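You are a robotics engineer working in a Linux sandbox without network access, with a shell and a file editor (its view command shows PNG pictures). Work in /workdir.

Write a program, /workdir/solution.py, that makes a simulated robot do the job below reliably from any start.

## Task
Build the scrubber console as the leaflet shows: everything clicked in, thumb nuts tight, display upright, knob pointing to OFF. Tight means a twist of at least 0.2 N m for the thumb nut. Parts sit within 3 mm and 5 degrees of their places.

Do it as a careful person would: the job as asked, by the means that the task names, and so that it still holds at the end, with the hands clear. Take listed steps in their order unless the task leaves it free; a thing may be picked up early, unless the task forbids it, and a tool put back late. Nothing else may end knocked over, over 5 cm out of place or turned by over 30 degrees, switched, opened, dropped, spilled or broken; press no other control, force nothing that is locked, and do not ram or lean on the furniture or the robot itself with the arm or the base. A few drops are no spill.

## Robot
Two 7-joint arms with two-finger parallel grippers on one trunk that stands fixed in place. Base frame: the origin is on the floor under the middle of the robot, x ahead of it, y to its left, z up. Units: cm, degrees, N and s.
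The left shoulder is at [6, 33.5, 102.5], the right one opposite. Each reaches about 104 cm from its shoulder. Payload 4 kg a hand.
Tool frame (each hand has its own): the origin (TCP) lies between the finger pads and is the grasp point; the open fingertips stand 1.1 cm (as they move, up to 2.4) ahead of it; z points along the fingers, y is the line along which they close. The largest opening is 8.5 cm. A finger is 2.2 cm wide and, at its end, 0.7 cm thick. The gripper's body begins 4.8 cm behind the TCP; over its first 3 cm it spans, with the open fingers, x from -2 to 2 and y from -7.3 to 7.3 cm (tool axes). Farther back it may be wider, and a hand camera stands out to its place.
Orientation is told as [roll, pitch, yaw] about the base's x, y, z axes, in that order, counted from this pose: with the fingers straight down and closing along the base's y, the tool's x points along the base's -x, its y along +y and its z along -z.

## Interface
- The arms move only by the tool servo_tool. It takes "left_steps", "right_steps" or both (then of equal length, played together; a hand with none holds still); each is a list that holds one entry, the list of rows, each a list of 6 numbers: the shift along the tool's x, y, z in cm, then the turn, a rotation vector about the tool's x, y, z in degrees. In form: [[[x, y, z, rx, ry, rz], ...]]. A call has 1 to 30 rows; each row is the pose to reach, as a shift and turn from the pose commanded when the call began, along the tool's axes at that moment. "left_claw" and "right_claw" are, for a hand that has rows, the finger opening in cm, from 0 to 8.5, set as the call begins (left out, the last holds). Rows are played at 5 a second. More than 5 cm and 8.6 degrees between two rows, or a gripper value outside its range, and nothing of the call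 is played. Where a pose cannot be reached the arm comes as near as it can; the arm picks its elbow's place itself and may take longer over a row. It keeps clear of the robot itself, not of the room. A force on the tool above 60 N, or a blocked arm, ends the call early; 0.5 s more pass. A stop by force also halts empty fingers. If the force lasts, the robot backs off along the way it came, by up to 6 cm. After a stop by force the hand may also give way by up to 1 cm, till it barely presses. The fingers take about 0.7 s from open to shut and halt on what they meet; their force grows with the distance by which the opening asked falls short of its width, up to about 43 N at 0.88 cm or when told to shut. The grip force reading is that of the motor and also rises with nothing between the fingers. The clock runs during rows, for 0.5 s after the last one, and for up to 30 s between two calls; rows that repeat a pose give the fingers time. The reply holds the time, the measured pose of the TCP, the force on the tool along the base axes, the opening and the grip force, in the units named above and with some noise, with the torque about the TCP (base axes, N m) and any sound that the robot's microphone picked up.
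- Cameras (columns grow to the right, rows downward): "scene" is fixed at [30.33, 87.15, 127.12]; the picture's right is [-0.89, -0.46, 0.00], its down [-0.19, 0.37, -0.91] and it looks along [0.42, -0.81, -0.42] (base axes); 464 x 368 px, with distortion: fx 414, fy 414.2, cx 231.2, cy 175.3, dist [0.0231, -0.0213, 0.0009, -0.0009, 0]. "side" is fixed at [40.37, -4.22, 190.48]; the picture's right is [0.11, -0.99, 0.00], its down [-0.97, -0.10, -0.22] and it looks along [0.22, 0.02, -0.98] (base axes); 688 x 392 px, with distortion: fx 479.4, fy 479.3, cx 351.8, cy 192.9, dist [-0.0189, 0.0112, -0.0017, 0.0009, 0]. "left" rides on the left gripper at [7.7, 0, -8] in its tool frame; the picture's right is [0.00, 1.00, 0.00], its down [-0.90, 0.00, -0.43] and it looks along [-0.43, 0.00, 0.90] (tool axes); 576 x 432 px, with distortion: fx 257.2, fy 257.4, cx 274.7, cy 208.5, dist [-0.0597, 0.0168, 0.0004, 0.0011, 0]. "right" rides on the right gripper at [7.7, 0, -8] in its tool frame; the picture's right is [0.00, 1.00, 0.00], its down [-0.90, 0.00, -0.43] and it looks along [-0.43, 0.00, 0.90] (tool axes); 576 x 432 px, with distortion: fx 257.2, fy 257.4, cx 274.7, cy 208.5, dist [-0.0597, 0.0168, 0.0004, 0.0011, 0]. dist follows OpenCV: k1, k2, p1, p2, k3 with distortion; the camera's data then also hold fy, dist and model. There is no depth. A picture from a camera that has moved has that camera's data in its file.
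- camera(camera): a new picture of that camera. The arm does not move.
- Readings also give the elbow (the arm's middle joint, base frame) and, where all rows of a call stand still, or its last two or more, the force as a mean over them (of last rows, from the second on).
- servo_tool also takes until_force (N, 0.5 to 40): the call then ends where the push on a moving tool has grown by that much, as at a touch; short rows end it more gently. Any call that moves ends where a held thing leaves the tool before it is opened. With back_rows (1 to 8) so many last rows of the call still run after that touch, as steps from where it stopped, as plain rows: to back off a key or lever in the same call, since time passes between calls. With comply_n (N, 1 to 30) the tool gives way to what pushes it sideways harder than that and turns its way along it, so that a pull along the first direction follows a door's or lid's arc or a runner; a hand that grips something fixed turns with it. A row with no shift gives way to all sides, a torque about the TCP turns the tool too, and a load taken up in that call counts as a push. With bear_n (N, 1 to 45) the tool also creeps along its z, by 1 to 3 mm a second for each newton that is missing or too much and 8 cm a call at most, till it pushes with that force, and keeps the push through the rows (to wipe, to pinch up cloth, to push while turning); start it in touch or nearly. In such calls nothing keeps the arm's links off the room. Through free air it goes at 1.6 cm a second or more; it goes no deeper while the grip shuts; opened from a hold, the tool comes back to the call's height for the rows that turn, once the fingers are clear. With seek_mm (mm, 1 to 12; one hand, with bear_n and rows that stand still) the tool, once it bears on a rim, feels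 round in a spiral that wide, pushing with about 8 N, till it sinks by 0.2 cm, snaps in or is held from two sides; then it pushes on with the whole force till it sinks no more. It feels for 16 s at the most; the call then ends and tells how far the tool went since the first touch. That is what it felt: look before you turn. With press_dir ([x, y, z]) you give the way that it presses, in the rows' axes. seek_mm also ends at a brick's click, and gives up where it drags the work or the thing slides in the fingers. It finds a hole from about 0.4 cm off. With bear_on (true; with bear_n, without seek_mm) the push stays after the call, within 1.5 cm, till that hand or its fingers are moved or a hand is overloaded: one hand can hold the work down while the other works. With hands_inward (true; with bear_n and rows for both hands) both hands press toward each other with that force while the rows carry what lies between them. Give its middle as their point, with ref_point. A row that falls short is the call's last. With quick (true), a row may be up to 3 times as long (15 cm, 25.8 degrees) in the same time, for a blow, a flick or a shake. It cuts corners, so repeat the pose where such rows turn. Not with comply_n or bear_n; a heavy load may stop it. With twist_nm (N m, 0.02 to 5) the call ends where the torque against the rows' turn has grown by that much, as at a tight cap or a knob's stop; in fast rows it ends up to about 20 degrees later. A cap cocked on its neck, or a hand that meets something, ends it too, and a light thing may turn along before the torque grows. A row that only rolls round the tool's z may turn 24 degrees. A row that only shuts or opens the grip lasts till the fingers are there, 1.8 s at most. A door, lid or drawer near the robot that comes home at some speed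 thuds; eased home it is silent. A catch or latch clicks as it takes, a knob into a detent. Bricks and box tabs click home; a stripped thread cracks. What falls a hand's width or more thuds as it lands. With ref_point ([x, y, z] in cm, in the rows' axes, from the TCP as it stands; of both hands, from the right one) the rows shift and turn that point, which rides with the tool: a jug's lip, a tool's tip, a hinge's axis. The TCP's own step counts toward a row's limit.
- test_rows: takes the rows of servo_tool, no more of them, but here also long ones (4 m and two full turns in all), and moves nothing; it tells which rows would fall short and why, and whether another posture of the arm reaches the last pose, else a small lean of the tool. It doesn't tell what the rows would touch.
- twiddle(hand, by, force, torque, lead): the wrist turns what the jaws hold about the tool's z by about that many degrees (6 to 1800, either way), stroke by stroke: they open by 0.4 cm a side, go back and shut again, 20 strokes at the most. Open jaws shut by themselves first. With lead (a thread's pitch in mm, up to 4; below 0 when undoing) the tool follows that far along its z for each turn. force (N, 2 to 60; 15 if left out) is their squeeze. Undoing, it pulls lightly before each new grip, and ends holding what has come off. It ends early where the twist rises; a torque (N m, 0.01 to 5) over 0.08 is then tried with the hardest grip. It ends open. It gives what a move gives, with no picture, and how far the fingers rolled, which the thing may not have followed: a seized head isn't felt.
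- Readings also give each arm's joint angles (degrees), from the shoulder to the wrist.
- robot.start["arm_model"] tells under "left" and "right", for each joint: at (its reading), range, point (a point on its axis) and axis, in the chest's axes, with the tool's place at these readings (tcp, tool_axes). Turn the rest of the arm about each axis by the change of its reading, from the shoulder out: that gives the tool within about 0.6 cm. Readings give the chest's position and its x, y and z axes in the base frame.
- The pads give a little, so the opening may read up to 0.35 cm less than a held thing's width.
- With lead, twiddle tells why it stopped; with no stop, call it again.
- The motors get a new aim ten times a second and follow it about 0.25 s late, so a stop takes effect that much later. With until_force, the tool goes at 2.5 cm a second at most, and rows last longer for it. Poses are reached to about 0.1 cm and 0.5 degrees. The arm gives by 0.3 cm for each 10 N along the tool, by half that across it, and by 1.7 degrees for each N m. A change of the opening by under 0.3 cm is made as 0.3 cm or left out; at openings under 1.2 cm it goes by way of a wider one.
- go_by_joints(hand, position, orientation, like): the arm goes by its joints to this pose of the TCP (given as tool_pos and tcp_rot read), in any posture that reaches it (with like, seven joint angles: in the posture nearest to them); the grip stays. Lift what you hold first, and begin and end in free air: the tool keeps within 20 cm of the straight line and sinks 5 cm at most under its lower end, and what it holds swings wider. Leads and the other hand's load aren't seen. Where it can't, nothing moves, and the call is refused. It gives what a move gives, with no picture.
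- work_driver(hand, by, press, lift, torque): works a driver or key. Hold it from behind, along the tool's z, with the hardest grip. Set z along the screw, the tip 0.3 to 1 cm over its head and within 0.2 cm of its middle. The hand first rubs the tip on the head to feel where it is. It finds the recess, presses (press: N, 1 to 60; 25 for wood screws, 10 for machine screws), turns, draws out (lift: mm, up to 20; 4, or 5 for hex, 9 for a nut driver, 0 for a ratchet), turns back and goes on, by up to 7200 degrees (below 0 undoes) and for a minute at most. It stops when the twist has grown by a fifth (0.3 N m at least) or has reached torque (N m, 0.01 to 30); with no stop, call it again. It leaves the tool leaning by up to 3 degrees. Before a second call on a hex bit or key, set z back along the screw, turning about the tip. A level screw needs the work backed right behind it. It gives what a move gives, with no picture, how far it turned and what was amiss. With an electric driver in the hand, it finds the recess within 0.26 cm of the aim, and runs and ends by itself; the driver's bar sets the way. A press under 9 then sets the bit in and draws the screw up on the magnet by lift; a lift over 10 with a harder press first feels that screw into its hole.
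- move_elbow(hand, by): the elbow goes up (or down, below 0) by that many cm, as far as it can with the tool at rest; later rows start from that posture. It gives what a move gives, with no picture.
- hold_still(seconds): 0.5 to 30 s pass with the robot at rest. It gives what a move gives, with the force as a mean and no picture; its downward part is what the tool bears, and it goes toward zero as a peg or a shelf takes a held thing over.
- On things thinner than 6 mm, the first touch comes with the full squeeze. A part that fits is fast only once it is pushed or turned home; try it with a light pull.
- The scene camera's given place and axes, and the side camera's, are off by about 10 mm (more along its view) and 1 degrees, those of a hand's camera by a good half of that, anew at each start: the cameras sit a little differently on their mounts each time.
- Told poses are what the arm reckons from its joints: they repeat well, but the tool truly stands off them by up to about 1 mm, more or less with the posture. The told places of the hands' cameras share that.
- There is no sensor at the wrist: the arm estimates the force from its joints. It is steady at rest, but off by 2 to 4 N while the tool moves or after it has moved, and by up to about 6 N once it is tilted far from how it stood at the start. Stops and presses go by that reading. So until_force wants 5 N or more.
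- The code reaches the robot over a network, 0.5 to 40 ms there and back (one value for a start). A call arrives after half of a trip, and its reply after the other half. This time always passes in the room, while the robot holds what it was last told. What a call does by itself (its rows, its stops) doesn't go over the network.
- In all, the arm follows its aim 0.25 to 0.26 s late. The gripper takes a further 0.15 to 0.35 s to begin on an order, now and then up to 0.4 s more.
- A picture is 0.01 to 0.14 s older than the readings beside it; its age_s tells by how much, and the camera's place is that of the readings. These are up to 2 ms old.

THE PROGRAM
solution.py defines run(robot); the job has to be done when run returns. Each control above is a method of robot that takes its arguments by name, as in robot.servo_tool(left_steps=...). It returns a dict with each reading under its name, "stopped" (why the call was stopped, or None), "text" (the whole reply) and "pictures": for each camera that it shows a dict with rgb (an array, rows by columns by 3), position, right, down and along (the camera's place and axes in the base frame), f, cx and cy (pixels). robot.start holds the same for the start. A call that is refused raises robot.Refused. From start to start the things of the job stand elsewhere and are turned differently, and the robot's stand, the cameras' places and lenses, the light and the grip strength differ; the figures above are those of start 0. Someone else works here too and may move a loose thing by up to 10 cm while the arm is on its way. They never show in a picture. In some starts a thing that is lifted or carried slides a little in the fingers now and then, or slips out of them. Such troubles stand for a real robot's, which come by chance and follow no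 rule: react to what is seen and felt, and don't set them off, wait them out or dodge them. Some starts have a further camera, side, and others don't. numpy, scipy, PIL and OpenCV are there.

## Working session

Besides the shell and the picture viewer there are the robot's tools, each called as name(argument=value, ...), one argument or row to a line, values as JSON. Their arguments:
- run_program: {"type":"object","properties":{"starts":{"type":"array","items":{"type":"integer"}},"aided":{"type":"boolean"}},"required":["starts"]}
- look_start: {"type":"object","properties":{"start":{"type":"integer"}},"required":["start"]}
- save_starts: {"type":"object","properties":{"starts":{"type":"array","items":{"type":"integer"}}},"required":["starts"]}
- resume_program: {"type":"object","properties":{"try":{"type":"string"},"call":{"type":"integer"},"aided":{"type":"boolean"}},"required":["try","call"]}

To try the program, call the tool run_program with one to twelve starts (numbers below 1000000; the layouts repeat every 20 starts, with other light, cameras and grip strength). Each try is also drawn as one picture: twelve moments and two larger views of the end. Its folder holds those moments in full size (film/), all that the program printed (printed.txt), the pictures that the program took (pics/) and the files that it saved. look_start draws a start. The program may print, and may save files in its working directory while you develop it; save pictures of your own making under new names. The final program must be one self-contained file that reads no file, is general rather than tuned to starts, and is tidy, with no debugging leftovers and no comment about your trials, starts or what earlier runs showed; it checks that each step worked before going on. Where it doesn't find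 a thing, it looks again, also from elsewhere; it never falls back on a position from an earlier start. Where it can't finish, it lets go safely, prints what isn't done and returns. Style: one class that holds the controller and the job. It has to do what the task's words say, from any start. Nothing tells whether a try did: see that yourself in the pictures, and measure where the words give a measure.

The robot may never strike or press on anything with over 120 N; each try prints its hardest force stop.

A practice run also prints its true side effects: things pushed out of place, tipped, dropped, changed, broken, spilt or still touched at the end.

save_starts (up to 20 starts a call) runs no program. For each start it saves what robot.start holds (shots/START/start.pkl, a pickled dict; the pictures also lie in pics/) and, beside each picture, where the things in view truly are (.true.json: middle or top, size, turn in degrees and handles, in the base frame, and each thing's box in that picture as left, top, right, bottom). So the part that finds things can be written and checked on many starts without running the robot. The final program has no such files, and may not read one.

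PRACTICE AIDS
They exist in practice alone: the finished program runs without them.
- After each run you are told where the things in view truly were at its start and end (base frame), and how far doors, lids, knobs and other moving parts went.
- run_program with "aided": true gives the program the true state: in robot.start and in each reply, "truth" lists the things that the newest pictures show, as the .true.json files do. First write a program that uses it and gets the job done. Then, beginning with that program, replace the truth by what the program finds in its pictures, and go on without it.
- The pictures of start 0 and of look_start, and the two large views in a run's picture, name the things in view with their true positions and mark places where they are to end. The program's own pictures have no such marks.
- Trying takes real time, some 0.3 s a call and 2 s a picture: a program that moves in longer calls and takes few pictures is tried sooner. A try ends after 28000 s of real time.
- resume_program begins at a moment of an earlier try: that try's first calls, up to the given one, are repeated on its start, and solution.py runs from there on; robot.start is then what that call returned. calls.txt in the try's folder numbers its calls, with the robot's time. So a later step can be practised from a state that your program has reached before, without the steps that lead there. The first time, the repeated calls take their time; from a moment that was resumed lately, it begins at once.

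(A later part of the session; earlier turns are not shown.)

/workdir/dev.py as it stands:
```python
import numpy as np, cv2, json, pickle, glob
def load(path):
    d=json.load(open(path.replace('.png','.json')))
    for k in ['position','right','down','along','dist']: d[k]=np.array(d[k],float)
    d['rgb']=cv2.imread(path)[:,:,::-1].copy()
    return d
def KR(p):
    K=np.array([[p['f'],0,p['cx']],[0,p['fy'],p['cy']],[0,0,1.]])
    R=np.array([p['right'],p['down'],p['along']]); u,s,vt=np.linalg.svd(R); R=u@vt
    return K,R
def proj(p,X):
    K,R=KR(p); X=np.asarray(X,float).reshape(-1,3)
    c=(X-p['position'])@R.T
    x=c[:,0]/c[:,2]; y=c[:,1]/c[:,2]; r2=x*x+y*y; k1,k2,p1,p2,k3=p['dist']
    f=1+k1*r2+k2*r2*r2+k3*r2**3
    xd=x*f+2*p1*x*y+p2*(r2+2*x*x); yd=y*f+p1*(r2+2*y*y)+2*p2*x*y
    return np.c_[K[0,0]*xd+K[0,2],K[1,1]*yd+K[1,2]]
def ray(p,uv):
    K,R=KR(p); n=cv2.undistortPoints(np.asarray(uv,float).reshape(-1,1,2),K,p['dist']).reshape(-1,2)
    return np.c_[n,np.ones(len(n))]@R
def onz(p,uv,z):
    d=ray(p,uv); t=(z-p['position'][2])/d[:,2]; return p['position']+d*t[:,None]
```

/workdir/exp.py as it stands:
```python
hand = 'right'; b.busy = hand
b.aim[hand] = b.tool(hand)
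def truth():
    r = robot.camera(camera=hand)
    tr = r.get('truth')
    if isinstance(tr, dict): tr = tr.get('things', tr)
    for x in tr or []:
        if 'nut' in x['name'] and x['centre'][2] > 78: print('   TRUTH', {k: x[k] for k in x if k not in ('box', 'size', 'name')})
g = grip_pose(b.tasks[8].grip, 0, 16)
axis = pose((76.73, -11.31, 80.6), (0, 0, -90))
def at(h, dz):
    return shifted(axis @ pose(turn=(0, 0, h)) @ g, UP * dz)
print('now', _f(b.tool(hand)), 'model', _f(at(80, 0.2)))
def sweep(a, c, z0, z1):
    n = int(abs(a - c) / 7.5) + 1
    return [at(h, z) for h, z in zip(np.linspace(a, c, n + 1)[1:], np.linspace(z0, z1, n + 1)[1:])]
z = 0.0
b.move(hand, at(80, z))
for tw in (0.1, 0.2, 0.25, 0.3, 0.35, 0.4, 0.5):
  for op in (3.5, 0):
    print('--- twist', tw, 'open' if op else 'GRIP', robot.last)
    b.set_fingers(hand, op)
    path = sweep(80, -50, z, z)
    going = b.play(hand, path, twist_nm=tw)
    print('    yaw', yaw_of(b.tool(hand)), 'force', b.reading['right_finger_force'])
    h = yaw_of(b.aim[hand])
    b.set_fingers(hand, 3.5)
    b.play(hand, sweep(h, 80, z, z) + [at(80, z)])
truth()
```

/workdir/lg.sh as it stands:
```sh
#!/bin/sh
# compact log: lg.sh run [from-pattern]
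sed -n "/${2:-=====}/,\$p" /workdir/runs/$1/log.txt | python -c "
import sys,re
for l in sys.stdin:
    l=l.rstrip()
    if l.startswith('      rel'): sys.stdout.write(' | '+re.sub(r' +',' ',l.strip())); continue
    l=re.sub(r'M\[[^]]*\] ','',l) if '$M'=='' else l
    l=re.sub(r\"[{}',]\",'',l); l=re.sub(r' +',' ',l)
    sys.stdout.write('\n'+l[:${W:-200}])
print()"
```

```bash
cd /workdir && sed -n 1,290p src/c_job.py
```

```text
# ---------------------------------------------------------------- the job

def grip(width, low, ahead=0.4, headings=range(-90, 91, 10)):
    """A part is gripped where it has this width, from one of the headings.

    The pads' lowest corner is then low over the part's foot and ahead behind its middle.
    """
    return Record(width=width, low=low, ahead=ahead, headings=headings)


def task(kind, carrier, at, z, entry, hold, rests=None):
    """One part to fit. Its seat is at (at, z) on the carrier, and its guide begins entry above that.

    It clicks into the seat, or else the hand leaves it when it rests no higher than this above the seat.
    """
    return Record(kind=kind, shape=SOLIDS[kind], carrier=carrier, seat=pose((*at, z)), entry=entry, grip=hold,
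                  rests=rests, frame=None, done=False)


def leaflet():
    tasks = [task('board', 'housing', (0, 0), BOSS_Z, 1.2, grip(3.42, 1.0, 0.7, [0]), rests=0.35)]
    tasks += [task('relay', 'board', at, 0.5, 0.8, grip(2.8, 1.05, 0.6, (-90, 0, 90))) for at in SOCKETS]
    tasks += [task(colour + ' fuse', 'board', at, 0.5, 0.8, grip(2.2, 1.05, 0.6, [0])) for colour, at in HOLDERS.items()]
    tasks += [task('fascia', 'housing', (0, 0), RIM_Z, 1.6, grip(4.2, 0.8), rests=0.4)]
    tasks += [task('nut', 'fascia', at, PLATE, 1.0, grip(2.7, 0.4), rests=0.78) for at in STUDS]
    tasks += [task(colour + ' lens', 'fascia', at, -0.6, 1.2, grip(2.1, 1.35)) for colour, at in LENS_HOLES.items()]
    tasks += [task('display', 'fascia', WINDOW, -0.6, 1.2, grip(3.4, 1.15, 0.0, (-90, 90)), rests=0.8)]
    tasks += [task(colour + ' button', 'fascia', at, -0.6, 1.2, grip(2.9, 1.35)) for colour, at in BUTTON_HOLES.items()]
    tasks += [task('knob', 'fascia', SHAFT, 0.78, 1.22, grip(3.0, 0.4))]
    tasks += [task('stop button', 'fascia', COLLAR, -0.2, 1.9, grip(3.8, 2.5))]
    return tasks


SIDES = {'left': 1, 'right': -1}
OPEN, SPARE = 8.5, 1.0
NUT_TRAVEL, NUT_PITCH = 0.6, 0.1
LOOK_TILT, CARRY_Z = 25.5, 84.5
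REACH = ARM_LENGTH - 1.0
UP = np.array([0, 0, 1.0])


class Setback(Exception):
    """A step that went wrong."""


class ConsoleBuilder:
    def __init__(self, robot):
        self.robot, self.reading = robot, robot.start
        chest, axes = (np.array(robot.start[key]) for key in ('chest position', 'chest axes'))
        self.shoulder = {hand: chest + robot.start['arm_model'][hand]['point'][1] @ axes for hand in SIDES}
        self.mount = {hand: np.eye(4) for hand in SIDES}
        self.aim = {hand: self.tool(hand) for hand in SIDES}
        self.housing = {}
        self.tasks = leaflet()
        self.loose = []
        self.busy = None
        self.held = None
        self.clicked = False

    # ------------------------------------------------------------ moving

    def tool(self, hand):
        frame = pose(self.reading[hand + '_tool_pos'])
        frame[:3, :3] = Rotation.from_euler('xyz', self.reading[hand + '_tcp_rot'], degrees=True).as_matrix()
        return frame @ np.diag([-1.0, 1, -1, 1])

    def width(self, hand):
        return self.reading[hand + '_width']

    def play(self, hand, path, opening=None, **options):
        """Takes the tool through the poses of a path; tells whether it got to the end without a stop."""
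        if opening is not None:
            options[hand + '_claw'] = float(opening)
        while path:
            steps = [inverse(self.aim[hand]) @ frame for frame in path[:30]]
            turns = [np.linalg.norm(turn_of(step)) for step in steps]
            count = next((i for i, turn in enumerate(turns) if turn > 160), len(steps))
            rows = [np.r_[step[:3, 3], turn_of(step)].tolist() for step in steps[:count]]
            self.reading = self.robot.servo_tool(**{hand + '_steps': [rows]}, **options)
            self.clicked |= any(word in self.reading['text'] for word in ('snap', 'click'))
            stopped = self.reading['stopped']
            self.aim[hand] = self.tool(hand) if stopped else path[count - 1]
            if self.held and ('left the tool' in (stopped or '') or self.width(hand) < self.held.width - 0.7):
                raise Setback('it has left the fingers')
            if stopped:
                return False
            path = path[count:]
        return True

    def move(self, hand, *goals, step=4.5, turn=7.5, wait=0, rest=1, **options):
        """Moves along straight lines through the goals, with rows at rest before and after."""
        path = [self.aim[hand]]
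        for goal in goals:
            start = path[-1]
            change = inverse(start) @ goal
            shift, swing = change[:3, 3], turn_of(change)
            count = int(max(np.linalg.norm(shift) / step, np.linalg.norm(swing) / turn)) + 1
            path += [start @ pose(shift * share, swing * share) for share in np.arange(1, count + 1) / count]
        return self.play(hand, path[:1] * wait + path[1:] + path[-1:] * rest, **options)

    def set_fingers(self, hand, opening):
        self.play(hand, [self.aim[hand]], opening)

    def slack(self, hand, tool):
        """How much further the arm could stretch than this pose asks."""
        return REACH - np.linalg.norm(carry(tool, (0, 0, -WRIST_BACK)) - self.shoulder[hand])

    def within_reach(self, hand, tool):
        """The pose, drawn back towards the shoulder if it is too far out."""
        back = (self.shoulder[hand] - tool[:3, 3]) * (1, 1, 0)
        return shifted(tool, back / np.linalg.norm(back) * max(0, -1.1 * self.slack(hand, tool)))

    def travel(self, hand, goal, hang=3.0, **options):
        """Goes up, across and down to a pose; hang is how far the fingers or their load reach below the TCP."""
        if self.busy not in (None, hand):
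            self.park(self.busy)
        self.busy = hand
        here = self.aim[hand]
        ways = [self.within_reach(hand, shifted(end, UP * (CARRY_Z + hang - end[2, 3]))) if end[2, 3] < CARRY_Z + hang
                else end for end in (here, goal)]
        if not self.move(hand, *ways, goal, rest=2, **options):
            raise Setback(f'the {hand} hand was stopped on its way: {self.reading["stopped"]}')
        self.settle(hand)

    def settle(self, hand):
        """In free air, mends the reckoning of the commanded pose; the joints' friction hides small errors."""
        error = inverse(self.aim[hand]) @ self.tool(hand)
        share = 0.3 if np.linalg.norm(error[:3, 3]) < 0.15 else 1.0
        self.aim[hand] = self.aim[hand] @ pose(share * error[:3, 3], share * turn_of(error))

    def park(self, hand):
        self.busy = None
        self.travel(hand, shifted(attitude(0, LOOK_TILT), (50, 45 * SIDES[hand], 100)))
        self.busy = None

    def turn_hands_out(self):
        """Turns both hands so that their cameras face away from the robot."""
        for hand, side in SIDES.items():
            place = pose((50, 40 * side, 102))
            self.move(hand, *[place @ attitude(180 + turn * side, 0) for turn in (0, 90, 180)])

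    # ------------------------------------------------------------ looking

    def look(self, hand):
        view = make_view(self.robot.camera(camera=hand)['pictures'][hand], self.mount[hand])
        view.hidden = gripper_mask(view, self.width(hand), 3 if hand in self.housing else 16)
        return view

    def look_from(self, hand, x, y, z, heading=0, tilt=LOOK_TILT):
        """A view with the camera at a place; y and the heading are mirrored for the right hand."""
        side = SIDES[hand]
        tool = attitude(heading * side, tilt) @ pose(-CAMERA_ON_TOOL[:3, 3])
        self.travel(hand, self.within_reach(hand, shifted(tool, (x, y * side, z))), opening=OPEN)
        return self.look(hand)

    def find_bearings(self, hand):
        """Finds the housing and, from it, how this hand's camera truly sits."""
        views, sightings = [], []
        for place in ((73, 0, 100, 10), (76, 3, 96, -70), (66, 3, 104, -20, 45), (78, 6, 99, -25, 12),
                      (72, 8, 108, 0), (74, -4, 104, -40, 35), (68, 0, 110, 20, 30)):
            view = self.look_from(hand, *place)
            sighting = find_housing(view)
            if sighting is not None:
                views.append(view)
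                sightings.append(sighting)
            if len(views) >= 4:
                mount, housing, share = calibrate(views, sightings)
                if share > 0.8:
                    self.mount[hand], self.housing[hand] = mount, housing
                    return
        raise Setback('the housing is not found')

    def wanted(self):
        return [t.kind for t in self.tasks if not t.done]

    def notice(self, hand, view):
        """Notes the loose parts in a view in place of what was known of them, and returns them."""
        hide(view, JIG, self.housing[hand])
        found = spot(view, self.wanted())
        self.loose = found + [part for part in self.loose
                              if not any(overlap(part, new) for new in found) and not vacant(view, part)]
        return found

    def forget(self, part):
        self.loose = [other for other in self.loose if other is not part]

    def survey(self, hand):
        for place in ((56, 12, 104), (56, 36, 104), (76, 38, 104)):
            self.notice(hand, self.look_from(hand, *place))

    # ------------------------------------------------------------ planning

    def carrier_frame(self, hand, kind):
        if kind == 'housing':
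            return self.housing[hand]
        return self.housing[hand] @ next(t.frame for t in self.tasks if t.kind == kind)

    def obstacles(self, hand, but=None):
        housing = self.housing[hand]
        things = [(housing, WALLS), (housing, JIG.blocks[:1])]
        things += [(housing @ t.frame, t.shape.blocks) for t in self.tasks if t.frame is not None]
        things += [(part.frame, SOLIDS[part.kind].blocks) for part in self.loose if part is not but]
        return [(frame, [b for b in blocks if b.z1 > b.z0]) for frame, blocks in things]

    def room(self, tool, points, obstacles):
        """The gaps between the gripper's points and the obstacles near it."""
        points = carry(tool, points)
        return np.array([gap for frame, blocks in obstacles
                         if np.linalg.norm(frame[:2, 3] - tool[:2, 3]) < 12 + blocks[0].outline.half.max()
                         for gap in gaps(points, frame, blocks)] + [9])

    def cost(self, hand, tool, points, obstacles):
        """How poor a pose of the tool is to work in; it is infinite out of reach."""
        slack = min(self.slack(hand, shifted(tool, UP * z)) for z in (0, 4))
        if slack < 0:
            return np.inf
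        outward = tool[:2, 3] - self.shoulder[hand][:2]
        aside = wrap(yaw_of(tool) - np.degrees(np.arctan2(outward[1], outward[0])))
        room = self.room(tool, points, obstacles)
        crowding = np.sum(20 * np.maximum(0.15 - room, 0) + 3 * np.maximum(0.9 - room, 0))
        return crowding + 0.5 * max(0, 1.5 - slack) + (aside / 80) ** 2

    def plan_fitting(self, hand, task, hold):
        """The best way for a part that is held like this to come to its seat: its cost and its pose on the seat."""
        seat = self.carrier_frame(hand, task.carrier) @ task.seat
        if task.kind == 'display':
            ways = [(0.1 * lean, pose((0, 0, 0.9), (lean, 0, 0)) @ pose((0, 0, -0.5))) for lean in range(11)]
        elif task.shape.symmetry:
            ways = [(0, np.eye(4))]
        else:
            ways = [(0, pose(turn=(0, 0, heading - yaw_of(seat @ inverse(hold))))) for heading in range(-80, 81, 10)]
        points, obstacles = gripper_points(task.grip.width + SPARE), self.obstacles(hand)
        return min(((extra + self.cost(hand, seat @ way @ inverse(hold), points, obstacles), way) for extra, way in ways),
                   key=lambda option: option[0])

    def plan_grasp(self, task, part):
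        """The hand for a part, and its pose in the part's frame."""
        points, options = gripper_points(task.grip.width + SPARE), []
        for hand in SIDES:
            obstacles = self.obstacles(hand, but=part)
            for tilt in range(12, 41, 4):
                fitting = None
                for heading in task.grip.headings:
                    grasp = grip_pose(task.grip, heading, tilt)
                    if fitting is None or task.shape.symmetry:
                        fitting = self.plan_fitting(hand, task, inverse(grasp))[0]
                    if fitting < np.inf:
                        cost = fitting + self.cost(hand, part.frame @ grasp, points, obstacles)
                        options.append((cost + ((tilt - 18) / 16) ** 2 + 0.2 * (hand != self.busy), hand, grasp))
        cost, hand, grasp = min(options, key=lambda option: option[0], default=(np.inf, None, None))
        if cost == np.inf:
            raise Setback('it is out of reach')
        return hand, grasp

    # ------------------------------------------------------------ taking a part

    def locate(self, kind):
        for hand in [None, *SIDES]:
            if hand:
                self.survey(hand)
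            parts = [part for part in self.loose if part.kind == kind]
            if parts:
                return max(parts, key=lambda part: part.fit * part.clear * part.seen)
        raise Setback('it is not found')

    def square_up(self, hand, part):
        """Turns a part's frame, as far as the part looks the same, towards the way it will sit."""
        off = wrap(yaw_of(part.frame) - yaw_of(self.housing[hand]))
        keep = wrap(off, part.symmetry) if part.symmetry else 0
        part.frame = part.frame @ pose(turn=(0, 0, keep - off))

    def approach(self, task):
        """Brings a hand over a part of the task's kind and measures the part from there."""
        part = self.locate(task.kind)
        for _ in range(6):
            part.symmetry = task.shape.symmetry
            self.square_up('left', part)
            hand, grasp = self.plan_grasp(task, part)
            self.travel(hand, self.within_reach(hand, shifted(part.frame @ grasp, UP * 5.5)), opening=OPEN)
            view = self.look(hand)
            self.forget(part)
            seen = [p for p in self.notice(hand, view) if p.kind == task.kind]
            if not seen:
                part = self.locate(task.kind)
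                continue
            before, part = part, min(seen, key=lambda p: np.linalg.norm(p.frame[:2, 3] - part.frame[:2, 3]))
            part.symmetry = task.shape.symmetry
            self.square_up(hand, part)
```

```bash
cd /workdir && sed -n 290,510p src/c_job.py; cat src/z_dev.py
```

```text
            self.square_up(hand, part)
            spread = (0.3, 0.3, 0.01, 0.01, 0.01, 8 if task.shape.symmetry else 0.01)
            part.frame, share = refine(view, task.shape, part.frame, spread, (5, 3, 2, 1.5) if task.shape.radius > 4 else (3, 2, 1.5))
            change = inverse(before.frame) @ part.frame
            if np.linalg.norm(change[:2, 3]) < 1.0 and abs(yaw_of(change)) < 15 and self.slack(hand, part.frame @ grasp) > -0.5:
                return hand, part, grasp
        raise Setback('it is not where it was seen')

    def take(self, task):
        """Grips a part of the task's kind and notes how it sits in the fingers."""
        hand, part, grasp = self.approach(task)
        goal, width = part.frame @ grasp, task.grip.width
        self.move(hand, shifted(goal, UP * (task.shape.size[2] - task.grip.low + 1.0)), opening=width + SPARE, rest=3)
        if not self.move(hand, goal, step=0.4, until_force=8):
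            raise Setback('the fingers met something')
        self.set_fingers(hand, 0)
        if abs(self.width(hand) - width + 0.05) > 0.3:
            self.set_fingers(hand, width + SPARE)
            raise Setback('the fingers did not get hold of it')
        self.forget(part)
        self.held = Record(part=part, width=width, hold=inverse(self.tool(hand)) @ part.frame)
        return hand

    def release(self, hand):
        width, self.held = self.held.width, None
        self.set_fingers(hand, width + SPARE)
        self.move(hand, shifted(self.aim[hand], UP * 4), step=1)

    def put_down(self, hand, frame):
        """Sets the held part down on the bench in this pose."""
        part, goal = self.held.part, frame @ inverse(self.held.hold)
        self.move(hand, shifted(self.aim[hand], UP * 2), step=0.5, rest=0)
        self.travel(hand, shifted(goal, UP * 1.5), goal[2, 3] - BENCH_Z)
        self.move(hand, shifted(goal, -UP), step=0.2, until_force=6, rest=0)
        self.ease_off(hand, goal)
        self.release(hand)
        part.frame = frame
        self.loose.append(part)

    def let_go(self):
        """After a setback, frees the hand: what it still holds goes back to where it was taken from."""
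        hand = self.busy
        if self.held and self.width(hand) > self.held.width - 0.7:
            try:
                return self.put_down(hand, self.held.part.frame)
            except Setback as trouble:
                print(f'Not put back: {trouble}.')
        if self.held:
            self.release(hand)

    # ------------------------------------------------------------ fitting a part

    def measure_carrier(self, hand, task, view):
        """The pose of a task's seat as a view shows it."""
        for t in self.tasks:
            if t.frame is not None and t.carrier == task.carrier:
                hide(view, t.shape, self.housing[hand] @ t.frame)
        expected = self.carrier_frame(hand, task.carrier)
        frame, share = refine(view, SOLIDS[task.carrier], expected, (0.1, 0.1, 0.03, 0.03, 0.03, 0.3))
        return (frame if share > 0.4 else expected) @ task.seat

    def sight(self, hand, task):
        """From one picture, mends the held part's pose in the fingers and returns the pose of its seat."""
        view, tool = self.look(hand), self.tool(hand)
        spread = (0.2, 0.2, 0.03, 0.5, 0.5, 1 if task.shape.symmetry else 0.01)
        frame, share = refine(view, task.shape, tool @ self.held.hold, spread)
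        self.held.hold = inverse(tool) @ frame
        hide(view, task.shape, frame)
        return self.measure_carrier(hand, task, view)

    def line_up(self, hand, task):
        """Brings the held part just over its seat. Returns the seat and the tool's pose for it."""
        way = self.plan_fitting(hand, task, self.held.hold)[1]
        goal = self.carrier_frame(hand, task.carrier) @ task.seat @ way @ inverse(self.held.hold)
        hover = shifted(goal, UP * (task.entry + 1.5))
        self.move(hand, shifted(self.aim[hand], UP * 1.5), step=0.5, rest=0)
        if np.linalg.norm(self.aim[hand][:2, 3] - hover[:2, 3]) > 1:
            self.travel(hand, hover, inverse(self.held.hold)[2, 3])
        else:
            self.move(hand, hover, step=0.5, rest=2)
        for _ in range(2):
            seat = self.sight(hand, task)
            goal = seat @ way @ inverse(self.held.hold)
            self.move(hand, shifted(goal, UP * (task.entry + 0.4)), step=0.5, rest=2)
        return seat, goal

    def press(self, hand, goal, most):
        """Lowers the tool to the goal and presses on, step by step, till a click is heard; tells whether it was.

        The stretched arm bends under the load, so it is driven a little inwards and turned against that.
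        Well short of the goal it presses only lightly.
        """
        back = (self.shoulder[hand] - goal[:3, 3]) * (1, 1, 0)
        back /= np.linalg.norm(back)
        self.clicked = False
        self.move(hand, shifted(goal, -0.4 * UP), step=0.15, until_force=6, rest=0)
        for _ in range(12):
            limit = most if self.tool(hand)[2, 3] - goal[2, 3] < 0.8 else min(most, 12)
            more = min(7, limit + 1 - self.reading[hand + '_ft_force'][2])
            if self.clicked or more < 2:
                break
            turn = turn_of(goal @ inverse(self.tool(hand))) + 0.09 * more * np.cross(back, UP)
            aim = pose(turn=turn) @ self.aim[hand]
            aim[:3, 3] = self.aim[hand][:3, 3] + 0.08 * more * (0.24 * back - UP)
            if not self.move(hand, aim, step=0.2):
                break
        self.ease_off(hand, goal)
        return self.clicked

    def ease_off(self, hand, goal):
        """Takes the load off without moving the tool."""
        self.move(hand, shifted(goal, UP * (self.tool(hand)[2, 3] - goal[2, 3])), step=0.6)

    def place(self, task):
        """Takes a part, puts it into its seat and lets go of it."""
        hand = self.take(task)
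        for _ in range(2):
            seat, goal = self.line_up(hand, task)
            clicked = self.press(hand, goal, 8 if task.rests else 32)
            if clicked or (task.rests and (self.tool(hand) @ self.held.hold - seat)[2, 3] < task.rests):
                task.frame = inverse(self.housing[hand]) @ self.carrier_frame(hand, task.carrier) @ task.seat
                return self.release(hand)
        raise Setback('it does not go into its seat')

    def inspect(self, hand):
        """A view of the console from above."""
        return self.look_from(hand, 75, 0, 99, -15)

    def follow_housing(self, hand, view):
        """The housing has a little play in its jig."""
        frame, share = refine(view, SOLIDS['housing'], self.housing[hand], (0.2, 0.2, 0.02, 0.02, 0.02, 0.5))
        if share > 0.6:
            change = frame @ inverse(self.housing[hand])
            self.housing = {side: change @ self.housing[side] for side in SIDES}

    def check_seat(self, hand, task):
        """Makes sure that a part which only lies in its place does lie there."""
        seat = self.housing[hand] @ task.frame
        frame, share = refine(self.inspect(hand), task.shape, seat, (0.3, 0.3, 0.15, 2, 2, 2), (5, 3, 2, 1.5))
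        error = inverse(seat) @ frame
        print('check', error[:3, 3], turn_of(error), share)
        if share < 0.5 or np.linalg.norm(error[:3, 3]) > 0.5 or np.linalg.norm(turn_of(error)) > 2.5:
            raise Setback('it does not lie in its place')

    def press_home(self, hand, task):
        """Presses on the middle of a part with the shut fingertips."""
        goal = self.housing[hand] @ task.frame @ grip_pose(grip(0, task.shape.size[2], 0), -20 * SIDES[hand], 24)
        self.travel(hand, shifted(goal, UP * 1.5), opening=0)
        clicked = self.press(hand, goal, 32)
        self.move(hand, shifted(goal, UP * 3), step=0.6)
        if not clicked:
            raise Setback('it does not click in')

    def tighten(self, task):
        """Screws a nut down its stud, stroke by stroke, till the twist rises; then on till the fingers slip."""
        hand = max(SIDES, key=lambda side: SIDES[side] * (self.housing[side] @ task.frame)[1, 3])
        seat, wide = self.housing[hand] @ task.frame, task.grip.width + SPARE
        turned = stops = 0

        def grasp(heading):
            return shifted(seat @ grip_pose(task.grip, heading, 20), UP * max(0, NUT_TRAVEL - NUT_PITCH * turned / 360))

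        def heading():
            return yaw_of(inverse(seat) @ self.aim[hand]) - 90

        def sweep(end):
            return [grasp(h) for h in np.linspace(heading(), end, int(abs(end - heading()) / 8) + 2)]

        def stroke(**options):
            self.play(hand, [self.aim[hand]] * 2 + sweep(first), wide)
            self.set_fingers(hand, 0)
            if abs(self.width(hand) - task.grip.width) > 0.4:
                self.set_fingers(hand, wide)
                raise Setback('it is not on its stud')
            return self.play(hand, sweep(last), **options)
        headings = [h for h in range(-90, 91, 5) if self.slack(hand, grasp(h)) > 0.3]
        first, last, middle = max(headings), min(headings), np.mean(headings)
        self.travel(hand, self.within_reach(hand, shifted(grasp(middle), UP * 3)), opening=wide)
        seat = self.measure_carrier(hand, task, self.look(hand))
        self.move(hand, grasp(middle), step=0.4)
        while stops < 2 and turned < 8 * 360:
            free = stroke(twist_nm=0.22)
            turned += first - heading()
            stops = 0 if free or turned < 4.5 * 360 else stops + 1
            print('turned', round(turned), stops)
        for _ in range(2):
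            stroke()
        self.set_fingers(hand, wide)
        self.move(hand, shifted(grasp(last), UP * 3), step=1)
        if stops < 2:
            raise Setback('it does not come tight')

    def fit(self, task):
        """Fits one part, with fresh tries after a setback."""
        if task.kind == 'fascia':
            self.follow_housing(self.busy, self.inspect(self.busy))
        for _ in range(5):
            try:
                self.place(task)
                if task.carrier == 'housing':
                    self.check_seat(self.busy, task)
                elif task.kind == 'nut':
                    self.tighten(task)
                elif task.kind == 'display':
                    self.press_home(self.busy, task)
                task.done = True
                return
            except Setback as trouble:
                print(f'The {task.kind}: {trouble}.')
                task.frame = None
                self.let_go()

    def prepare(self):
        self.turn_hands_out()
        for hand in SIDES:
            self.find_bearings(hand)
            self.survey(hand)


import pickle, os, time, json, re
np.set_printoptions(suppress=True, precision=2, linewidth=200)
import builtins
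_log = None
def print(*a):
    global _log
    _log = _log or open('log.txt', 'w'); builtins.print(*a, file=_log, flush=True)
def _f(T): return f'{T[:3,3].round(2)} yaw {yaw_of(T):.1f} lean {lean_of(T):.1f}'
NAMES = {'board': 'relay board', 'fascia': 'console fascia', 'relay': 'plug-in relay', 'fuse': 'cartridge fuse', 'nut': 'thumb nut', 'lens': 'signal lens', 'display': 'hour display', 'button': 'push button', 'knob': 'water knob', 'stop button': 'stop button'}
class Spy:
    def __init__(self, robot, n=0): self.r, self.n, self.start, self.Refused, self.truth, self.last = robot, n, robot.start, robot.Refused, None, None
    def __getattr__(self, name):
        def call(**kw):
            out = getattr(self.r, name)(**kw); self.n += 1; self.last = name
            if name == 'camera':
                tr = out.get('truth'); self.truth = tr.get('things', tr) if isinstance(tr, dict) else tr
            h = next((h for h in SIDES if h + '_steps' in kw), kw.get('hand'))
            if h and name != 'test_rows':
                extra = [l for l in out['text'].split('\n') if l and not re.match(r'(clock|left_|right_|chest|(left|right) joints allow)', l)]
                extra = [re.sub(r'; the commanded pose.*|\((left|right) hand\)', '', l).replace('the force on the tool changed by as much as was asked', 'force') for l in extra if not l.startswith('stops so far')]
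                rows = kw.get(h + '_steps', [[[]]])[0]
                o = {k.replace(h + '_', ''): (np.round(v, 2).tolist()) for k, v in kw.items() if not k.endswith('steps') and k not in ('hand', 'press_dir')}
                print(f" #{self.n} {out['clock']} {h[0]} {len(rows)}r {o} -> {out[h+'_tool_pos']} F{out[h+'_ft_force']} M{out[h+'_moment']} w{out[h+'_width']} {extra or ''}")
            return out
        return call
STATE = ('aim', 'mount', 'housing', 'loose', 'busy')
class Dev(ConsoleBuilder):
    watch = None
    def save(self, **more):
        if self.robot.last == 'camera': self.set_fingers(self.busy, 8.5)
        pickle.dump(dict({k: getattr(self, k) for k in STATE}, tasks=[(t.done, t.frame) for t in self.tasks], shoulder=self.shoulder, **more), open(f'state_{self.robot.n}.pkl', 'wb'))
        print('STATE', self.robot.n)
    def load(self, f):
        d = pickle.load(open(f, 'rb'))
        for k in STATE + ('shoulder',): setattr(self, k, d[k])
        for t, (a, b) in zip(self.tasks, d['tasks']): t.done, t.frame = a, b
        return d
    def true(self, kind, near=None):
        name = NAMES.get(kind) or NAMES[kind.split()[-1]]
        l = [x for x in self.robot.truth or [] if x['name'] == name]
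        if near is not None: l = sorted(l, key=lambda x: np.linalg.norm(np.array(x['centre']) - near))[:1]
        return [(x['centre'], x['yaw'], x['tilt']) for x in l]
    def plan_grasp(self, task, part):
        t0 = time.time(); hand, g = super().plan_grasp(task, part)
        print('plan', task.kind, _f(part.frame), hand, f'head {yaw_of(part.frame @ g):.0f} tilt {180 - lean_of(g):.0f} room {self.room(part.frame @ g, gripper_points(task.grip.width + SPARE), self.obstacles(hand, part)).min():.2f} {time.time() - t0:.1f}s')
        return hand, g
    def approach(self, task):
        hand, part, g = super().approach(task)
        print('close', task.kind, _f(part.frame), 'true', self.true(task.kind, part.frame[:3, 3]))
        return hand, part, g
    def look(self, hand):
        self.view = super().look(hand); return self.view
    def show(self, name, items):
        v = self.view; sc = 2
        im = cv2.resize(np.clip(v.rgb, 0, 255).astype(np.uint8)[:, :, ::-1], None, fx=sc, fy=sc, interpolation=cv2.INTER_CUBIC).copy()
        for i, (sh, fr) in enumerate(items):
            v2 = Record(**{**vars(v), 'hidden': gripper_mask(v, self.width(self.busy), 3)}) if i == 0 else v
            e = find_edges(v2, sh, fr, v.frame, 1.5)
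            for u in project(v, carry(fr, e.points)): cv2.circle(im, tuple(((u + .5) * sc - .5).round().astype(int)), 1, ((255, 0, 255), (0, 255, 255))[i % 2], -1)
        cv2.imwrite(f'ov_{self.robot.n:03d}_{name.replace(" ", "_")}.jpg', im)
    def sight(self, hand, task):
        hold = self.held.hold
        seat = super().sight(hand, task); T = self.tool(hand); P = T @ self.held.hold
        v = Record(**{**vars(self.view), 'hidden': gripper_mask(self.view, self.width(hand), 3)})
        share = refine(v, task.shape, P, [0.001] * 6, (1.5,))[1]
        mid = carry(P, (0, 0, task.shape.size[2] / 2))
        print('sight', task.kind, 'mid', mid, f'yaw {yaw_of(P):.1f} lean {lean_of(P):.1f}', 'moved', (P - T @ hold)[:3, 3], f'share {share:.2f}', 'true', self.true(task.kind, mid), 'seat off', (seat - self.carrier_frame(hand, task.carrier) @ task.seat)[:3, 3])
        pickle.dump(dict(kind=task.kind, hand=hand, told=self.view.told, frame=self.view.frame, lens=v.lens, dist=v.dist, rgb=v.rgb.astype(np.float16), width=self.width(hand), tool=T, hold=hold, true=self.true(task.kind, mid), seat=seat), open(f'sight_{self.robot.n:03d}.pkl', 'wb'))
        self.show(task.kind, [(task.shape, P), (SOLIDS[task.carrier], seat @ inverse(task.seat))])
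        self.watch = seat
        return seat
    def play(self, hand, path, *a, **k):
        r = super().play(hand, path, *a, **k)
        if self.watch is not None and self.held:
            rel = inverse(self.watch) @ self.tool(hand) @ self.held.hold
            if rel[2, 3] < 2.5: print('      rel', rel[:3, 3], turn_of(rel))
        return r
    def tighten(self, task):
        if CFG.get('tighten', 1): super().tighten(task)
    def let_go(self):
        hand, held = self.busy, self.held
        lost = held and self.width(hand) < held.width - 0.7
        at = self.tool(hand)[:3, 3]
        super().let_go()
        if lost and CFG.get('stats'):
            print('LOST', held.part.kind, 'from', held.part.frame[:3, 3], 'at', at)
            for place in ((np.clip(at[0], 56, 80), at[1] * SIDES[hand], 100), (75, 0, 99, -15), (60, 5, 104)):
                self.look_from(hand, *place); print('  TRUE', self.true(held.part.kind))
    def fit(self, task):
        print('=====', task.kind); self.watch = None
        super().fit(task); self.save()
        if not task.done: print('FAILED', task.kind)
CFG = json.load(open('/workdir/cfg.json'))
def run(robot):
    cfg = CFG
    if 'arm_model' not in robot.start: robot.start['arm_model'] = pickle.load(open('/workdir/shots/0/start.pkl', 'rb'))['arm_model']
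    b = Dev(Spy(robot))
    if robot.start['clock'] > 0:
        b.robot.n = int(re.search(r'state_(\d+)', cfg['state']).group(1)); b.load('/workdir/runs/' + cfg['state'])
    else:
        b.prepare(); b.save()
        for p in b.loose: print(p.kind, _f(p.frame))
    if cfg['upto'] < 0: return exec(open('/workdir/exp.py').read(), dict(globals(), b=b, robot=b.robot))
    for i, t in enumerate(b.tasks[:cfg['upto']]):
        if not t.done and i not in cfg.get('skip', []):
            b.fit(t)
            if not t.done and t.carrier == 'housing': return
```

```bash
cd /workdir && ls runs/023_start15 runs/023_start15/pics && cat runs/023_start15/log.txt | cut -c1-200 && cat mont.py t_common.py && python mont.py v/m15.png 3 0.8 0 runs/023_start15/pics/*left.png
```

```text
runs/023_start15:
calls.txt
film
film.png
log.txt
pics
printed.txt
solution.py

runs/023_start15/pics:
000_left.json
000_left.png
000_right.json
000_right.png
000_scene.json
000_scene.png
000_side.json
000_side.png
008_left.json
008_left.png
011_left.json
011_left.png
013_left.json
013_left.png
016_left.json
016_left.png
018_left.json
018_left.png
021_left.json
021_left.png
023_left.json
023_left.png
027_right.json
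027_right.png
029_right.json
029_right.png
032_right.json
032_right.png
034_right.json
034_right.png
036_right.json
036_right.png
038_right.json
038_right.png
040_right.json
040_right.png
 #1 5.8 l 26r {} -> [50.0, 39.97, 102.03] F[0.2, 0.3, -1.6] M[0.01, -0.23, -0.06] w8.52 
 #2 7.1 l 4r {} -> [50.01, 40.0, 102.01] F[-0.6, 0.0, -1.1] M[-0.22, -0.24, -0.13] w8.52 
 #3 11.6 r 28r {} -> [49.98, -40.03, 101.96] F[-1.6, 0.1, 0.9] M[-0.03, -0.08, -0.07] w8.52 ['right hand out of reach, approached as far as the arm can: row 16 (row 16: joint 6, 7 at its end (1 is at 
 #4 12.2 r 4r {} -> [49.84, -40.03, 101.97] F[-0.6, 0.2, 0.4] M[0.0, 0.04, -0.06] w8.52 ['right hand out of reach, approached as far as the arm can: row 1 (row 1: joint 6, 7 at its end (1 is at the sh
 #5 15.8 l 15r {'claw': 8.5} -> [69.53, -0.64, 89.39] F[-1.6, 0.9, -1.3] M[-0.2, -0.35, -0.08] w8.52 
 #7 19.5 l 15r {'claw': 8.5} -> [74.78, 6.34, 85.47] F[-1.0, -0.1, -1.8] M[-0.26, -0.31, -0.01] w8.52 
 #9 22.7 l 12r {'claw': 8.5} -> [66.22, 2.92, 92.88] F[-1.2, -0.3, -2.1] M[-0.04, -0.61, 0.15] w8.52 
 #11 25.4 l 9r {'claw': 8.5} -> [72.63, 8.51, 89.61] F[-1.1, 0.3, -0.5] M[-0.25, -0.1, -0.19] w8.52 
 #13 28.4 l 9r {'claw': 8.5} -> [52.52, 12.01, 93.49] F[-0.8, 0.2, -1.7] M[-0.32, -0.35, -0.25] w8.52 
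 #15 32.0 l 10r {'claw': 8.5} -> [52.52, 35.99, 93.51] F[-1.5, 0.3, -1.4] M[-0.12, -0.4, -0.1] w8.52 
 #17 35.5 l 9r {'claw': 8.5} -> [72.46, 37.97, 93.49] F[-0.5, -0.6, -1.1] M[-0.07, -0.1, -0.01] w8.52 
 #19 39.1 l 10r {} -> [50.02, 45.02, 100.06] F[-0.9, -0.6, -1.8] M[-0.05, -0.42, -0.16] w8.52 
 #20 41.4 r 15r {'claw': 8.5} -> [19.13, -39.63, 93.33] F[-0.6, -0.5, 0.9] M[0.12, -0.11, 0.09] w8.52 ["right hand out of reach, approached as far as the arm can: row 9 (row 9: the arm would meet the 
 #22 43.5 r 19r {'claw': 8.5} -> [37.56, -28.68, 91.26] F[-3.3, -2.5, 0.5] M[0.11, -0.55, -0.15] w8.52 ['right hand out of reach, approached as far as the arm can: row 7 (row 7: joint 6, 7 at its end 
 #24 44.5 r 15r {'claw': 8.5} -> [37.55, -28.7, 91.27] F[-3.1, -2.3, 0.5] M[0.09, -0.53, -0.13] w8.52 ['right hand out of reach, approached as far as the arm can: row 2 (row 2: joint 6, 7 at its end (
 #26 45.5 r 14r {'claw': 8.5} -> [37.61, -28.72, 91.22] F[-2.2, -1.2, 0.6] M[0.03, -0.32, -0.13] w8.52 ['right hand out of reach, approached as far as the arm can: row 2 (row 2: joint 6, 7 at its end 
 #28 46.5 r 17r {'claw': 8.5} -> [37.6, -28.72, 91.23] F[-2.0, -1.3, 0.8] M[0.01, -0.3, -0.05] w8.52 ['right hand out of reach, approached as far as the arm can: row 2 (row 2: joint 6, 7 at its end (1
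 #30 47.5 r 15r {'claw': 8.5} -> [37.64, -28.64, 91.13] F[-1.6, -1.8, 1.2] M[0.1, -0.19, 0.0] w8.52 ['right hand out of reach, approached as far as the arm can: row 2 (row 2: joint 6, 7 at its end (1 
 #32 48.5 r 20r {'claw': 8.5} -> [37.64, -28.64, 91.13] F[-1.6, -1.8, 1.2] M[0.09, -0.18, -0.01] w8.52 ['right hand out of reach, approached as far as the arm can: row 2 (row 2: joint 6, 7 at its end 
import sys,cv2,numpy as np
# usage: mont.py out cols scale rot files...
out,cols,sc,rot=sys.argv[1],int(sys.argv[2]),float(sys.argv[3]),int(sys.argv[4])
ims=[]
for f in sys.argv[5:]:
    im=cv2.imread(f)
    if rot: im=im[::-1,::-1].copy()
    im=cv2.resize(im,None,fx=sc,fy=sc,interpolation=cv2.INTER_CUBIC if sc>1 else cv2.INTER_AREA)
    cv2.putText(im,'/'.join(f.split('/')[-3::2]) if 'runs' in f else f.split('/')[-1],(4,14),0,0.45,(0,255,255),1)
    ims.append(im)
H=max(i.shape[0] for i in ims);W=max(i.shape[1] for i in ims)
ims=[cv2.copyMakeBorder(i,0,H-i.shape[0],0,W-i.shape[1],0) for i in ims]
while len(ims)%cols: ims.append(np.zeros_like(ims[0]))
cv2.imwrite(out,np.vstack([np.hstack(ims[i:i+cols]) for i in range(0,len(ims),cols)]))
import json,glob,re,sys,time
exec(open('/workdir/src/a_models.py').read()+open('/workdir/src/b_vision.py').read())
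import dev
def truth(run):
    s=int(re.search(r'start(\d+)',run).group(1))%20; T={}
    for f in glob.glob(f'/workdir/shots/{s}/pics/*.true.json'):
        for t in json.load(open(f))['things']: T[tuple(t['centre'])]=t
    return list(T.values())
def getview(f,corr=np.eye(4),w=8.5,margin=6):
    v=make_view(dev.load(f),corr); v.hidden=gripper_mask(v,w,margin); return v
def overlay(v,items,sc=1):
    im=np.clip(v.rgb,0,255).astype(np.uint8)[:,:,::-1].copy(); im=cv2.resize(im,None,fx=sc,fy=sc,interpolation=cv2.INTER_CUBIC)
    for c in cv2.findContours(cv2.resize(v.hidden,None,fx=sc,fy=sc),cv2.RETR_LIST,cv2.CHAIN_APPROX_NONE)[0]: cv2.polylines(im,[c],True,(255,255,0))
    for k,fr in items:
        e=find_edges(v,SOLIDS[k],fr,v.frame,1.5)
        for u in project(v,carry(fr,e.points)): cv2.circle(im,tuple(((u+.5)*sc-.5).round().astype(int)),max(1,sc//3),(255,0,255),-1)
    return im
RUNS=['runs/007_start1']+[f'runs/008_start{s}' for s in (9,12,13,18,26,37)]
```

```bash
cd /workdir && W=230 ./lg.sh 023_start7 '===== display' | head -75
```

```text
===== display
plan display [56.41 1.62 74. ] yaw -96.0 lean 0.0 left head -96 tilt 40 room 4.25 0.2s
 #278 453.7 l 15r claw: 8.5 -> [56.37 2.24 83.34] F[-0.3 0.1 -2.2] w8.53
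close display [56.31 1.59 74. ] yaw -94.4 lean 0.0 true [([56.4 1.6 75.0] -94.0 0)]
 #280 455.3 l 4r claw: 4.4 -> [56.39 2.29 79.46] F[1.2 -0.4 0.7] w4.35
 #281 457.1 l 6r until_force: 8 -> [56.42 2.28 77.6] F[1.3 0.4 1.6] w4.35
 #282 458.9 l 1r claw: 0.0 -> [56.43 2.28 77.64] F[1.1 0.2 2.1] w3.4
 #283 460.1 l 3r -> [56.41 2.31 79.09] F[0.1 -0.7 -2.9] w3.4
 #284 463.0 l 11r -> [80.53 0.61 85.82] F[-0.5 0.8 -1.7] w3.4
sight display mid [80.97 -0.02 83.21] yaw -90.2 lean 9.9 moved [0.06 0.07 0. ] share 0.87 true [([81.0 0.0 83.2] -90.0 10)] seat off [-0.15 -0.04 0.01]
 #286 464.6 l 5r -> [80.31 0.52 84.7] F[0.3 -1.0 0.2] w3.4 | rel [0.07 0.13 1.9 ] [9.81 0.04 0.02]
sight display mid [80.74 -0.12 82.08] yaw -89.7 lean 9.8 moved [-0.01 -0.02 -0.01] share 0.83 true [([80.8 -0.1 82.1] -90.0 10)] seat off [-0.15 -0.05 0.01]
 #288 465.8 l 3r -> [80.32 0.52 84.71] F[0.3 -1.0 0.2] w3.4 | rel [0.08 0.13 1.9 ] [9.9 0.04 0.06]
 #289 468.9 l 14r until_force: 6 -> [80.3 0.61 83.73] F[-0.8 -0.4 1.8] w3.4 [stopped in row 13 : force] | rel [-0. 0.1 0.93] [ 9.72 -0.14 -0.05]
 #290 470.2 l 4r -> [80.27 0.62 83.7] F[1.6 -0.8 5.6] w3.4 | rel [-0.04 0.09 0.89] [10.02 0.32 -0.1 ]
 #291 471.4 l 3r -> [80.29 0.63 83.62] F[3.3 -1.8 7.2] w3.4 | rel [-0.06 0.09 0.81] [ 9.73 0.46 -0.17]
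 #292 472.5 l 3r -> [80.25 0.58 83.73] F[0.3 0.6 1.9] w3.4 | rel [-0.01 0.07 0.92] [10.13 0.49 -0.25]
 #293 473.8 l 4r -> [80.23 0.51 85.01] F[0.7 -1.8 -2.4] w3.4 | rel [0.06 0.06 2.2 ] [10.22 0.58 -0.3 ]
 #294 475.2 l 4r -> [80.37 0.59 85.92] F[1.2 -0.4 -3.8] w3.4
sight display mid [80.82 -0.05 83.28] yaw -90.0 lean 10.3 moved [-0. -0.02 -0.01] share 0.86 true [([80.9 0.0 83.3] -90.0 10)] seat off [-0.17 -0.05 0.02]
 #296 476.8 l 5r -> [80.22 0.56 84.76] F[-2.8 0.4 -1.9] w3.4 | rel [0.02 0.07 1.93] [10.33 0.56 -0.1 ]
sight display mid [80.67 -0.1 82.11] yaw -89.9 lean 10.4 moved [-0. -0.02 -0.01] share 0.86 true [([80.7 -0.1 82.2] -90.0 10)] seat off [-0.16 -0.05 0.02]
 #298 478.1 l 3r -> [80.22 0.55 84.77] F[-2.8 0.4 -1.9] w3.4 | rel [0.05 0.06 1.93] [10.36 0.53 -0.18]
 #299 480.5 l 14r until_force: 6 -> [80.25 0.63 83.74] F[-0.6 -0.1 -1.0] w3.4 [stopped in row 10 : force] | rel [-0.02 0.09 0.9 ] [10.27 0.44 -0.23]
 #300 481.8 l 4r -> [80.27 0.71 83.73] F[0.6 -1.9 5.5] w3.4 | rel [-0.07 0.08 0.89] [ 9.8 -0.08 -0. ]
 #301 483.0 l 3r -> [80.26 0.71 83.71] F[1.2 -2.3 7.7] w3.4 | rel [-0.07 0.08 0.87] [ 9.96 -0.01 -0.08]
 #302 484.1 l 3r -> [80.25 0.7 83.73] F[0.7 0.2 0.4] w3.4 | rel [-0.08 0.08 0.89] [10.15 0.18 0.03]
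The display: it does not go into its seat.
 #303 485.4 l 4r -> [80.24 0.61 85.69] F[-1.7 -1.8 -3.3] w3.4
 #304 488.3 l 11r -> [56.35 2.17 79.14] F[-0.2 0.0 -2.4] w3.4 | rel [ -1.61 -24.5 -3.74] [ 0.1 -0.18 -4.19]
 #305 490.7 l 13r until_force: 6 -> [56.36 2.11 77.84] F[-0.4 0.6 1.1] w3.4 [stopped in row 9 : force] | rel [ -1.55 -24.5 -5.04] [ 0.1 -0.18 -4.29]
 #306 491.6 l 2r -> [56.41 2.28 77.86] F[-0.6 -1.2 -0.1] w3.4 | rel [ -1.73 -24.45 -5.03] [ 0.1 -0.08 -4.79]
 #307 492.7 l 1r claw: 4.4 -> [56.4 2.28 77.87] F[-0.7 -1.3 -0.2] w4.35
 #308 494.5 l 6r -> [56.43 2.34 81.92] F[0.4 1.4 -3.3] w4.35
plan display [56.31 1.59 74. ] yaw -94.4 lean 0.0 left head -94 tilt 40 room 4.42 0.2s
 #309 496.4 l 6r claw: 8.5 -> [56.41 2.29 83.21] F[0.3 -0.2 0.4] w8.48
close display [56.31 1.56 74. ] yaw -94.7 lean 0.0 true [([56.4 1.6 75.0] -95.0 0)]
 #311 498.2 l 4r claw: 4.4 -> [56.4 2.23 79.5] F[-0.4 1.5 -0.8] w4.4
 #312 499.9 l 6r until_force: 8 -> [56.41 2.19 77.62] F[-0.5 -0.5 0.6] w4.4
 #313 501.8 l 1r claw: 0.0 -> [56.41 2.19 77.63] F[-0.5 -0.3 0.6] w3.4
 #314 502.9 l 3r -> [56.35 2.28 79.17] F[-0.4 -0.8 -2.8] w3.4 | rel [ -1.78 -24.52 -3.67] [ 0. 0.01 -4.88]
 #315 505.8 l 11r -> [80.46 0.6 85.85] F[0.3 0.7 -0.3] w3.4
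sight display mid [80.88 -0. 83.24] yaw -89.9 lean 9.9 moved [ 0.01 0.03 -0.01] share 0.91 true [([80.9 0.0 83.2] -90.0 10)] seat off [-0.17 -0.1 0.02]
 #317 507.4 l 5r -> [80.31 0.53 84.74] F[-1.4 0.6 -0.9] w3.4 | rel [-0.03 0.12 1.94] [ 9.86 0.13 -0.2 ]
sight display mid [80.78 -0.09 82.13] yaw -90.0 lean 9.9 moved [ 0.05 -0.02 -0. ] share 0.87 true [([80.8 -0.1 82.1] -90.0 10)] seat off [-0.12 -0.13 0.02]
 #319 508.7 l 3r -> [80.32 0.53 84.75] F[-1.5 0.4 -0.9] w3.4 | rel [-0.03 0.14 1.95] [ 9.94 0.15 -0.08]
 #320 511.5 l 14r until_force: 6 -> [80.29 0.59 83.73] F[-2.6 -0.2 2.9] w3.4 [stopped in row 12 : force] | rel [-0.09 0.1 0.93] [ 9.78 0.07 -0.1 ]
 #321 512.9 l 4r -> [80.28 0.6 83.72] F[-0.2 -1.7 6.4] w3.4 | rel [-0.09 0.1 0.92] [ 9.91 -0.04 -0.06]
 #322 514.0 l 3r -> [80.28 0.63 83.62] F[2.2 -1.7 6.4] w3.4 | rel [-0.13 0.09 0.82] [ 9.7 0.09 -0.06]
 #323 515.1 l 3r -> [80.29 0.64 83.52] F[2.9 -2.7 7.1] w3.4 | rel [-0.13 0.11 0.72] [ 9.84 -0.03 -0.02]
 #324 516.2 l 3r -> [80.3 0.52 83.71] F[-1.0 0.2 4.5] w3.4 | rel [-0.02 0.13 0.91] [10.1 0.12 -0.15]
 #325 517.4 l 3r -> [80.2 0.45 84.98] F[-2.9 -2.4 -0.5] w3.4 | rel [0.05 0.04 2.18] [10.25 0.1 -0.12]
 #326 518.7 l 4r -> [80.33 0.56 85.84] F[0.8 -0.2 -3.2] w3.4
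sight display mid [80.72 -0.06 83.21] yaw -90.0 lean 9.3 moved [-0.05 0.02 -0.02] share 0.87 true [([80.8 0.0 83.2] -90.0 9)] seat off [-0.15 -0.12 0.02]
 #328 520.4 l 5r -> [80.32 0.43 84.74] F[-0.7 -0.5 -1.6] w3.4 | rel [0.08 0.08 1.92] [ 9.27 -0.19 -0.14]
sight display mid [80.71 -0.19 82.11] yaw -89.9 lean 9.3 moved [ 0. 0. -0.01] share 0.91 true [([80.8 -0.2 82.1] -90.0 9)] seat off [-0.16 -0.1 0.03]
 #330 521.6 l 3r -> [80.33 0.43 84.77] F[-0.7 -0.5 -1.6] w3.4 | rel [0.1 0.1 1.93] [ 9.27 -0.21 -0.11]
 #331 523.6 l 14r until_force: 6 -> [80.32 0.4 84.32] F[-1.7 0.4 -2.7] w3.4 [stopped in row 7 : force] | rel [0.13 0.09 1.48] [ 9.27 -0.21 -0.11]
 #332 525.0 l 4r -> [80.33 0.59 83.74] F[4.4 -0.2 1.8] w3.4 | rel [-0.09 0.06 0.89] [ 8.64 0.28 -0.12]
 #333 526.3 l 4r -> [80.35 0.59 83.74] F[5.9 -0.7 5.5] w3.4 | rel [-0.1 0.08 0.89] [8.64 0.3 0.18]
 #334 527.4 l 3r -> [80.33 0.63 83.73] F[7.7 -3.1 7.4] w3.4 | rel [-0.11 0.07 0.89] [ 8.82 -0.14 0.1 ]
 #335 528.6 l 3r -> [80.33 0.55 83.74] F[2.4 0.5 2.7] w3.4 | rel [-0.04 0.06 0.9 ] [ 8.77 0.06 -0.08]
The display: it does not go into its seat.
 #336 529.9 l 4r -> [80.27 0.5 85.67] F[0.2 1.1 -2.4] w3.4
 #337 533.0 l 12r -> [56.35 2.09 79.08] F[-0.5 -0.1 -1.0] w3.4 | rel [ -1.7 -24.52 -3.81] [-0.04 0.43 -4.79]
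 #338 535.5 l 13r until_force: 6 -> [56.37 2.12 77.64] F[0.5 0.7 2.1] w3.4 [stopped in row 10 : force] | rel [ -1.7 -24.49 -5.24] [ 0.09 -0.08 -4.86]
 #339 536.4 l 2r -> [56.45 2.13 77.62] F[-0.4 0.5 1.5] w3.4 | rel [ -1.71 -24.41 -5.26] [ 0.09 -0.08 -4.86]
 #340 537.6 l 1r claw: 4.4 -> [56.45 2.13 77.63] F[-0.4 0.6 1.3] w4.35
 #341 539.3 l 6r -> [56.4 2.17 81.68] F[0.2 -1.0 -2.8] w4.35
plan display [56.31 1.56 74. ] yaw -94.7 lean 0.0 left head -95 tilt 40 room 4.40 0.2s
 #342 541.2 l 6r claw: 8.5 -> [56.35 2.25 83.15] F[0.0 0.2 -1.2] w8.48
close display [56.36 1.49 74. ] yaw -94.7 lean 0.0 true [([56.4 1.5 75.0] -95.0 0)]
 #344 543.6 l 4r claw: 4.4 -> [56.45 2.14 79.51] F[0.2 -0.7 -1.3] w4.4
 #345 545.3 l 6r until_force: 8 -> [56.4 2.19 77.61] F[0.7 0.8 0.0] w4.4Traceback (most recent call last):
  File "<string>", line 5, in <module>
    if l.startswith('      rel'): sys.stdout.write(' | '+re.sub(r' +',' ',l.strip())); continue
                                  ~~~~~~~~~~~~~~~~^^^^^^^^^^^^^^^^^^^^^^^^^^^^^^^^^^^
BrokenPipeError: [Errno 32] Broken pipe
```

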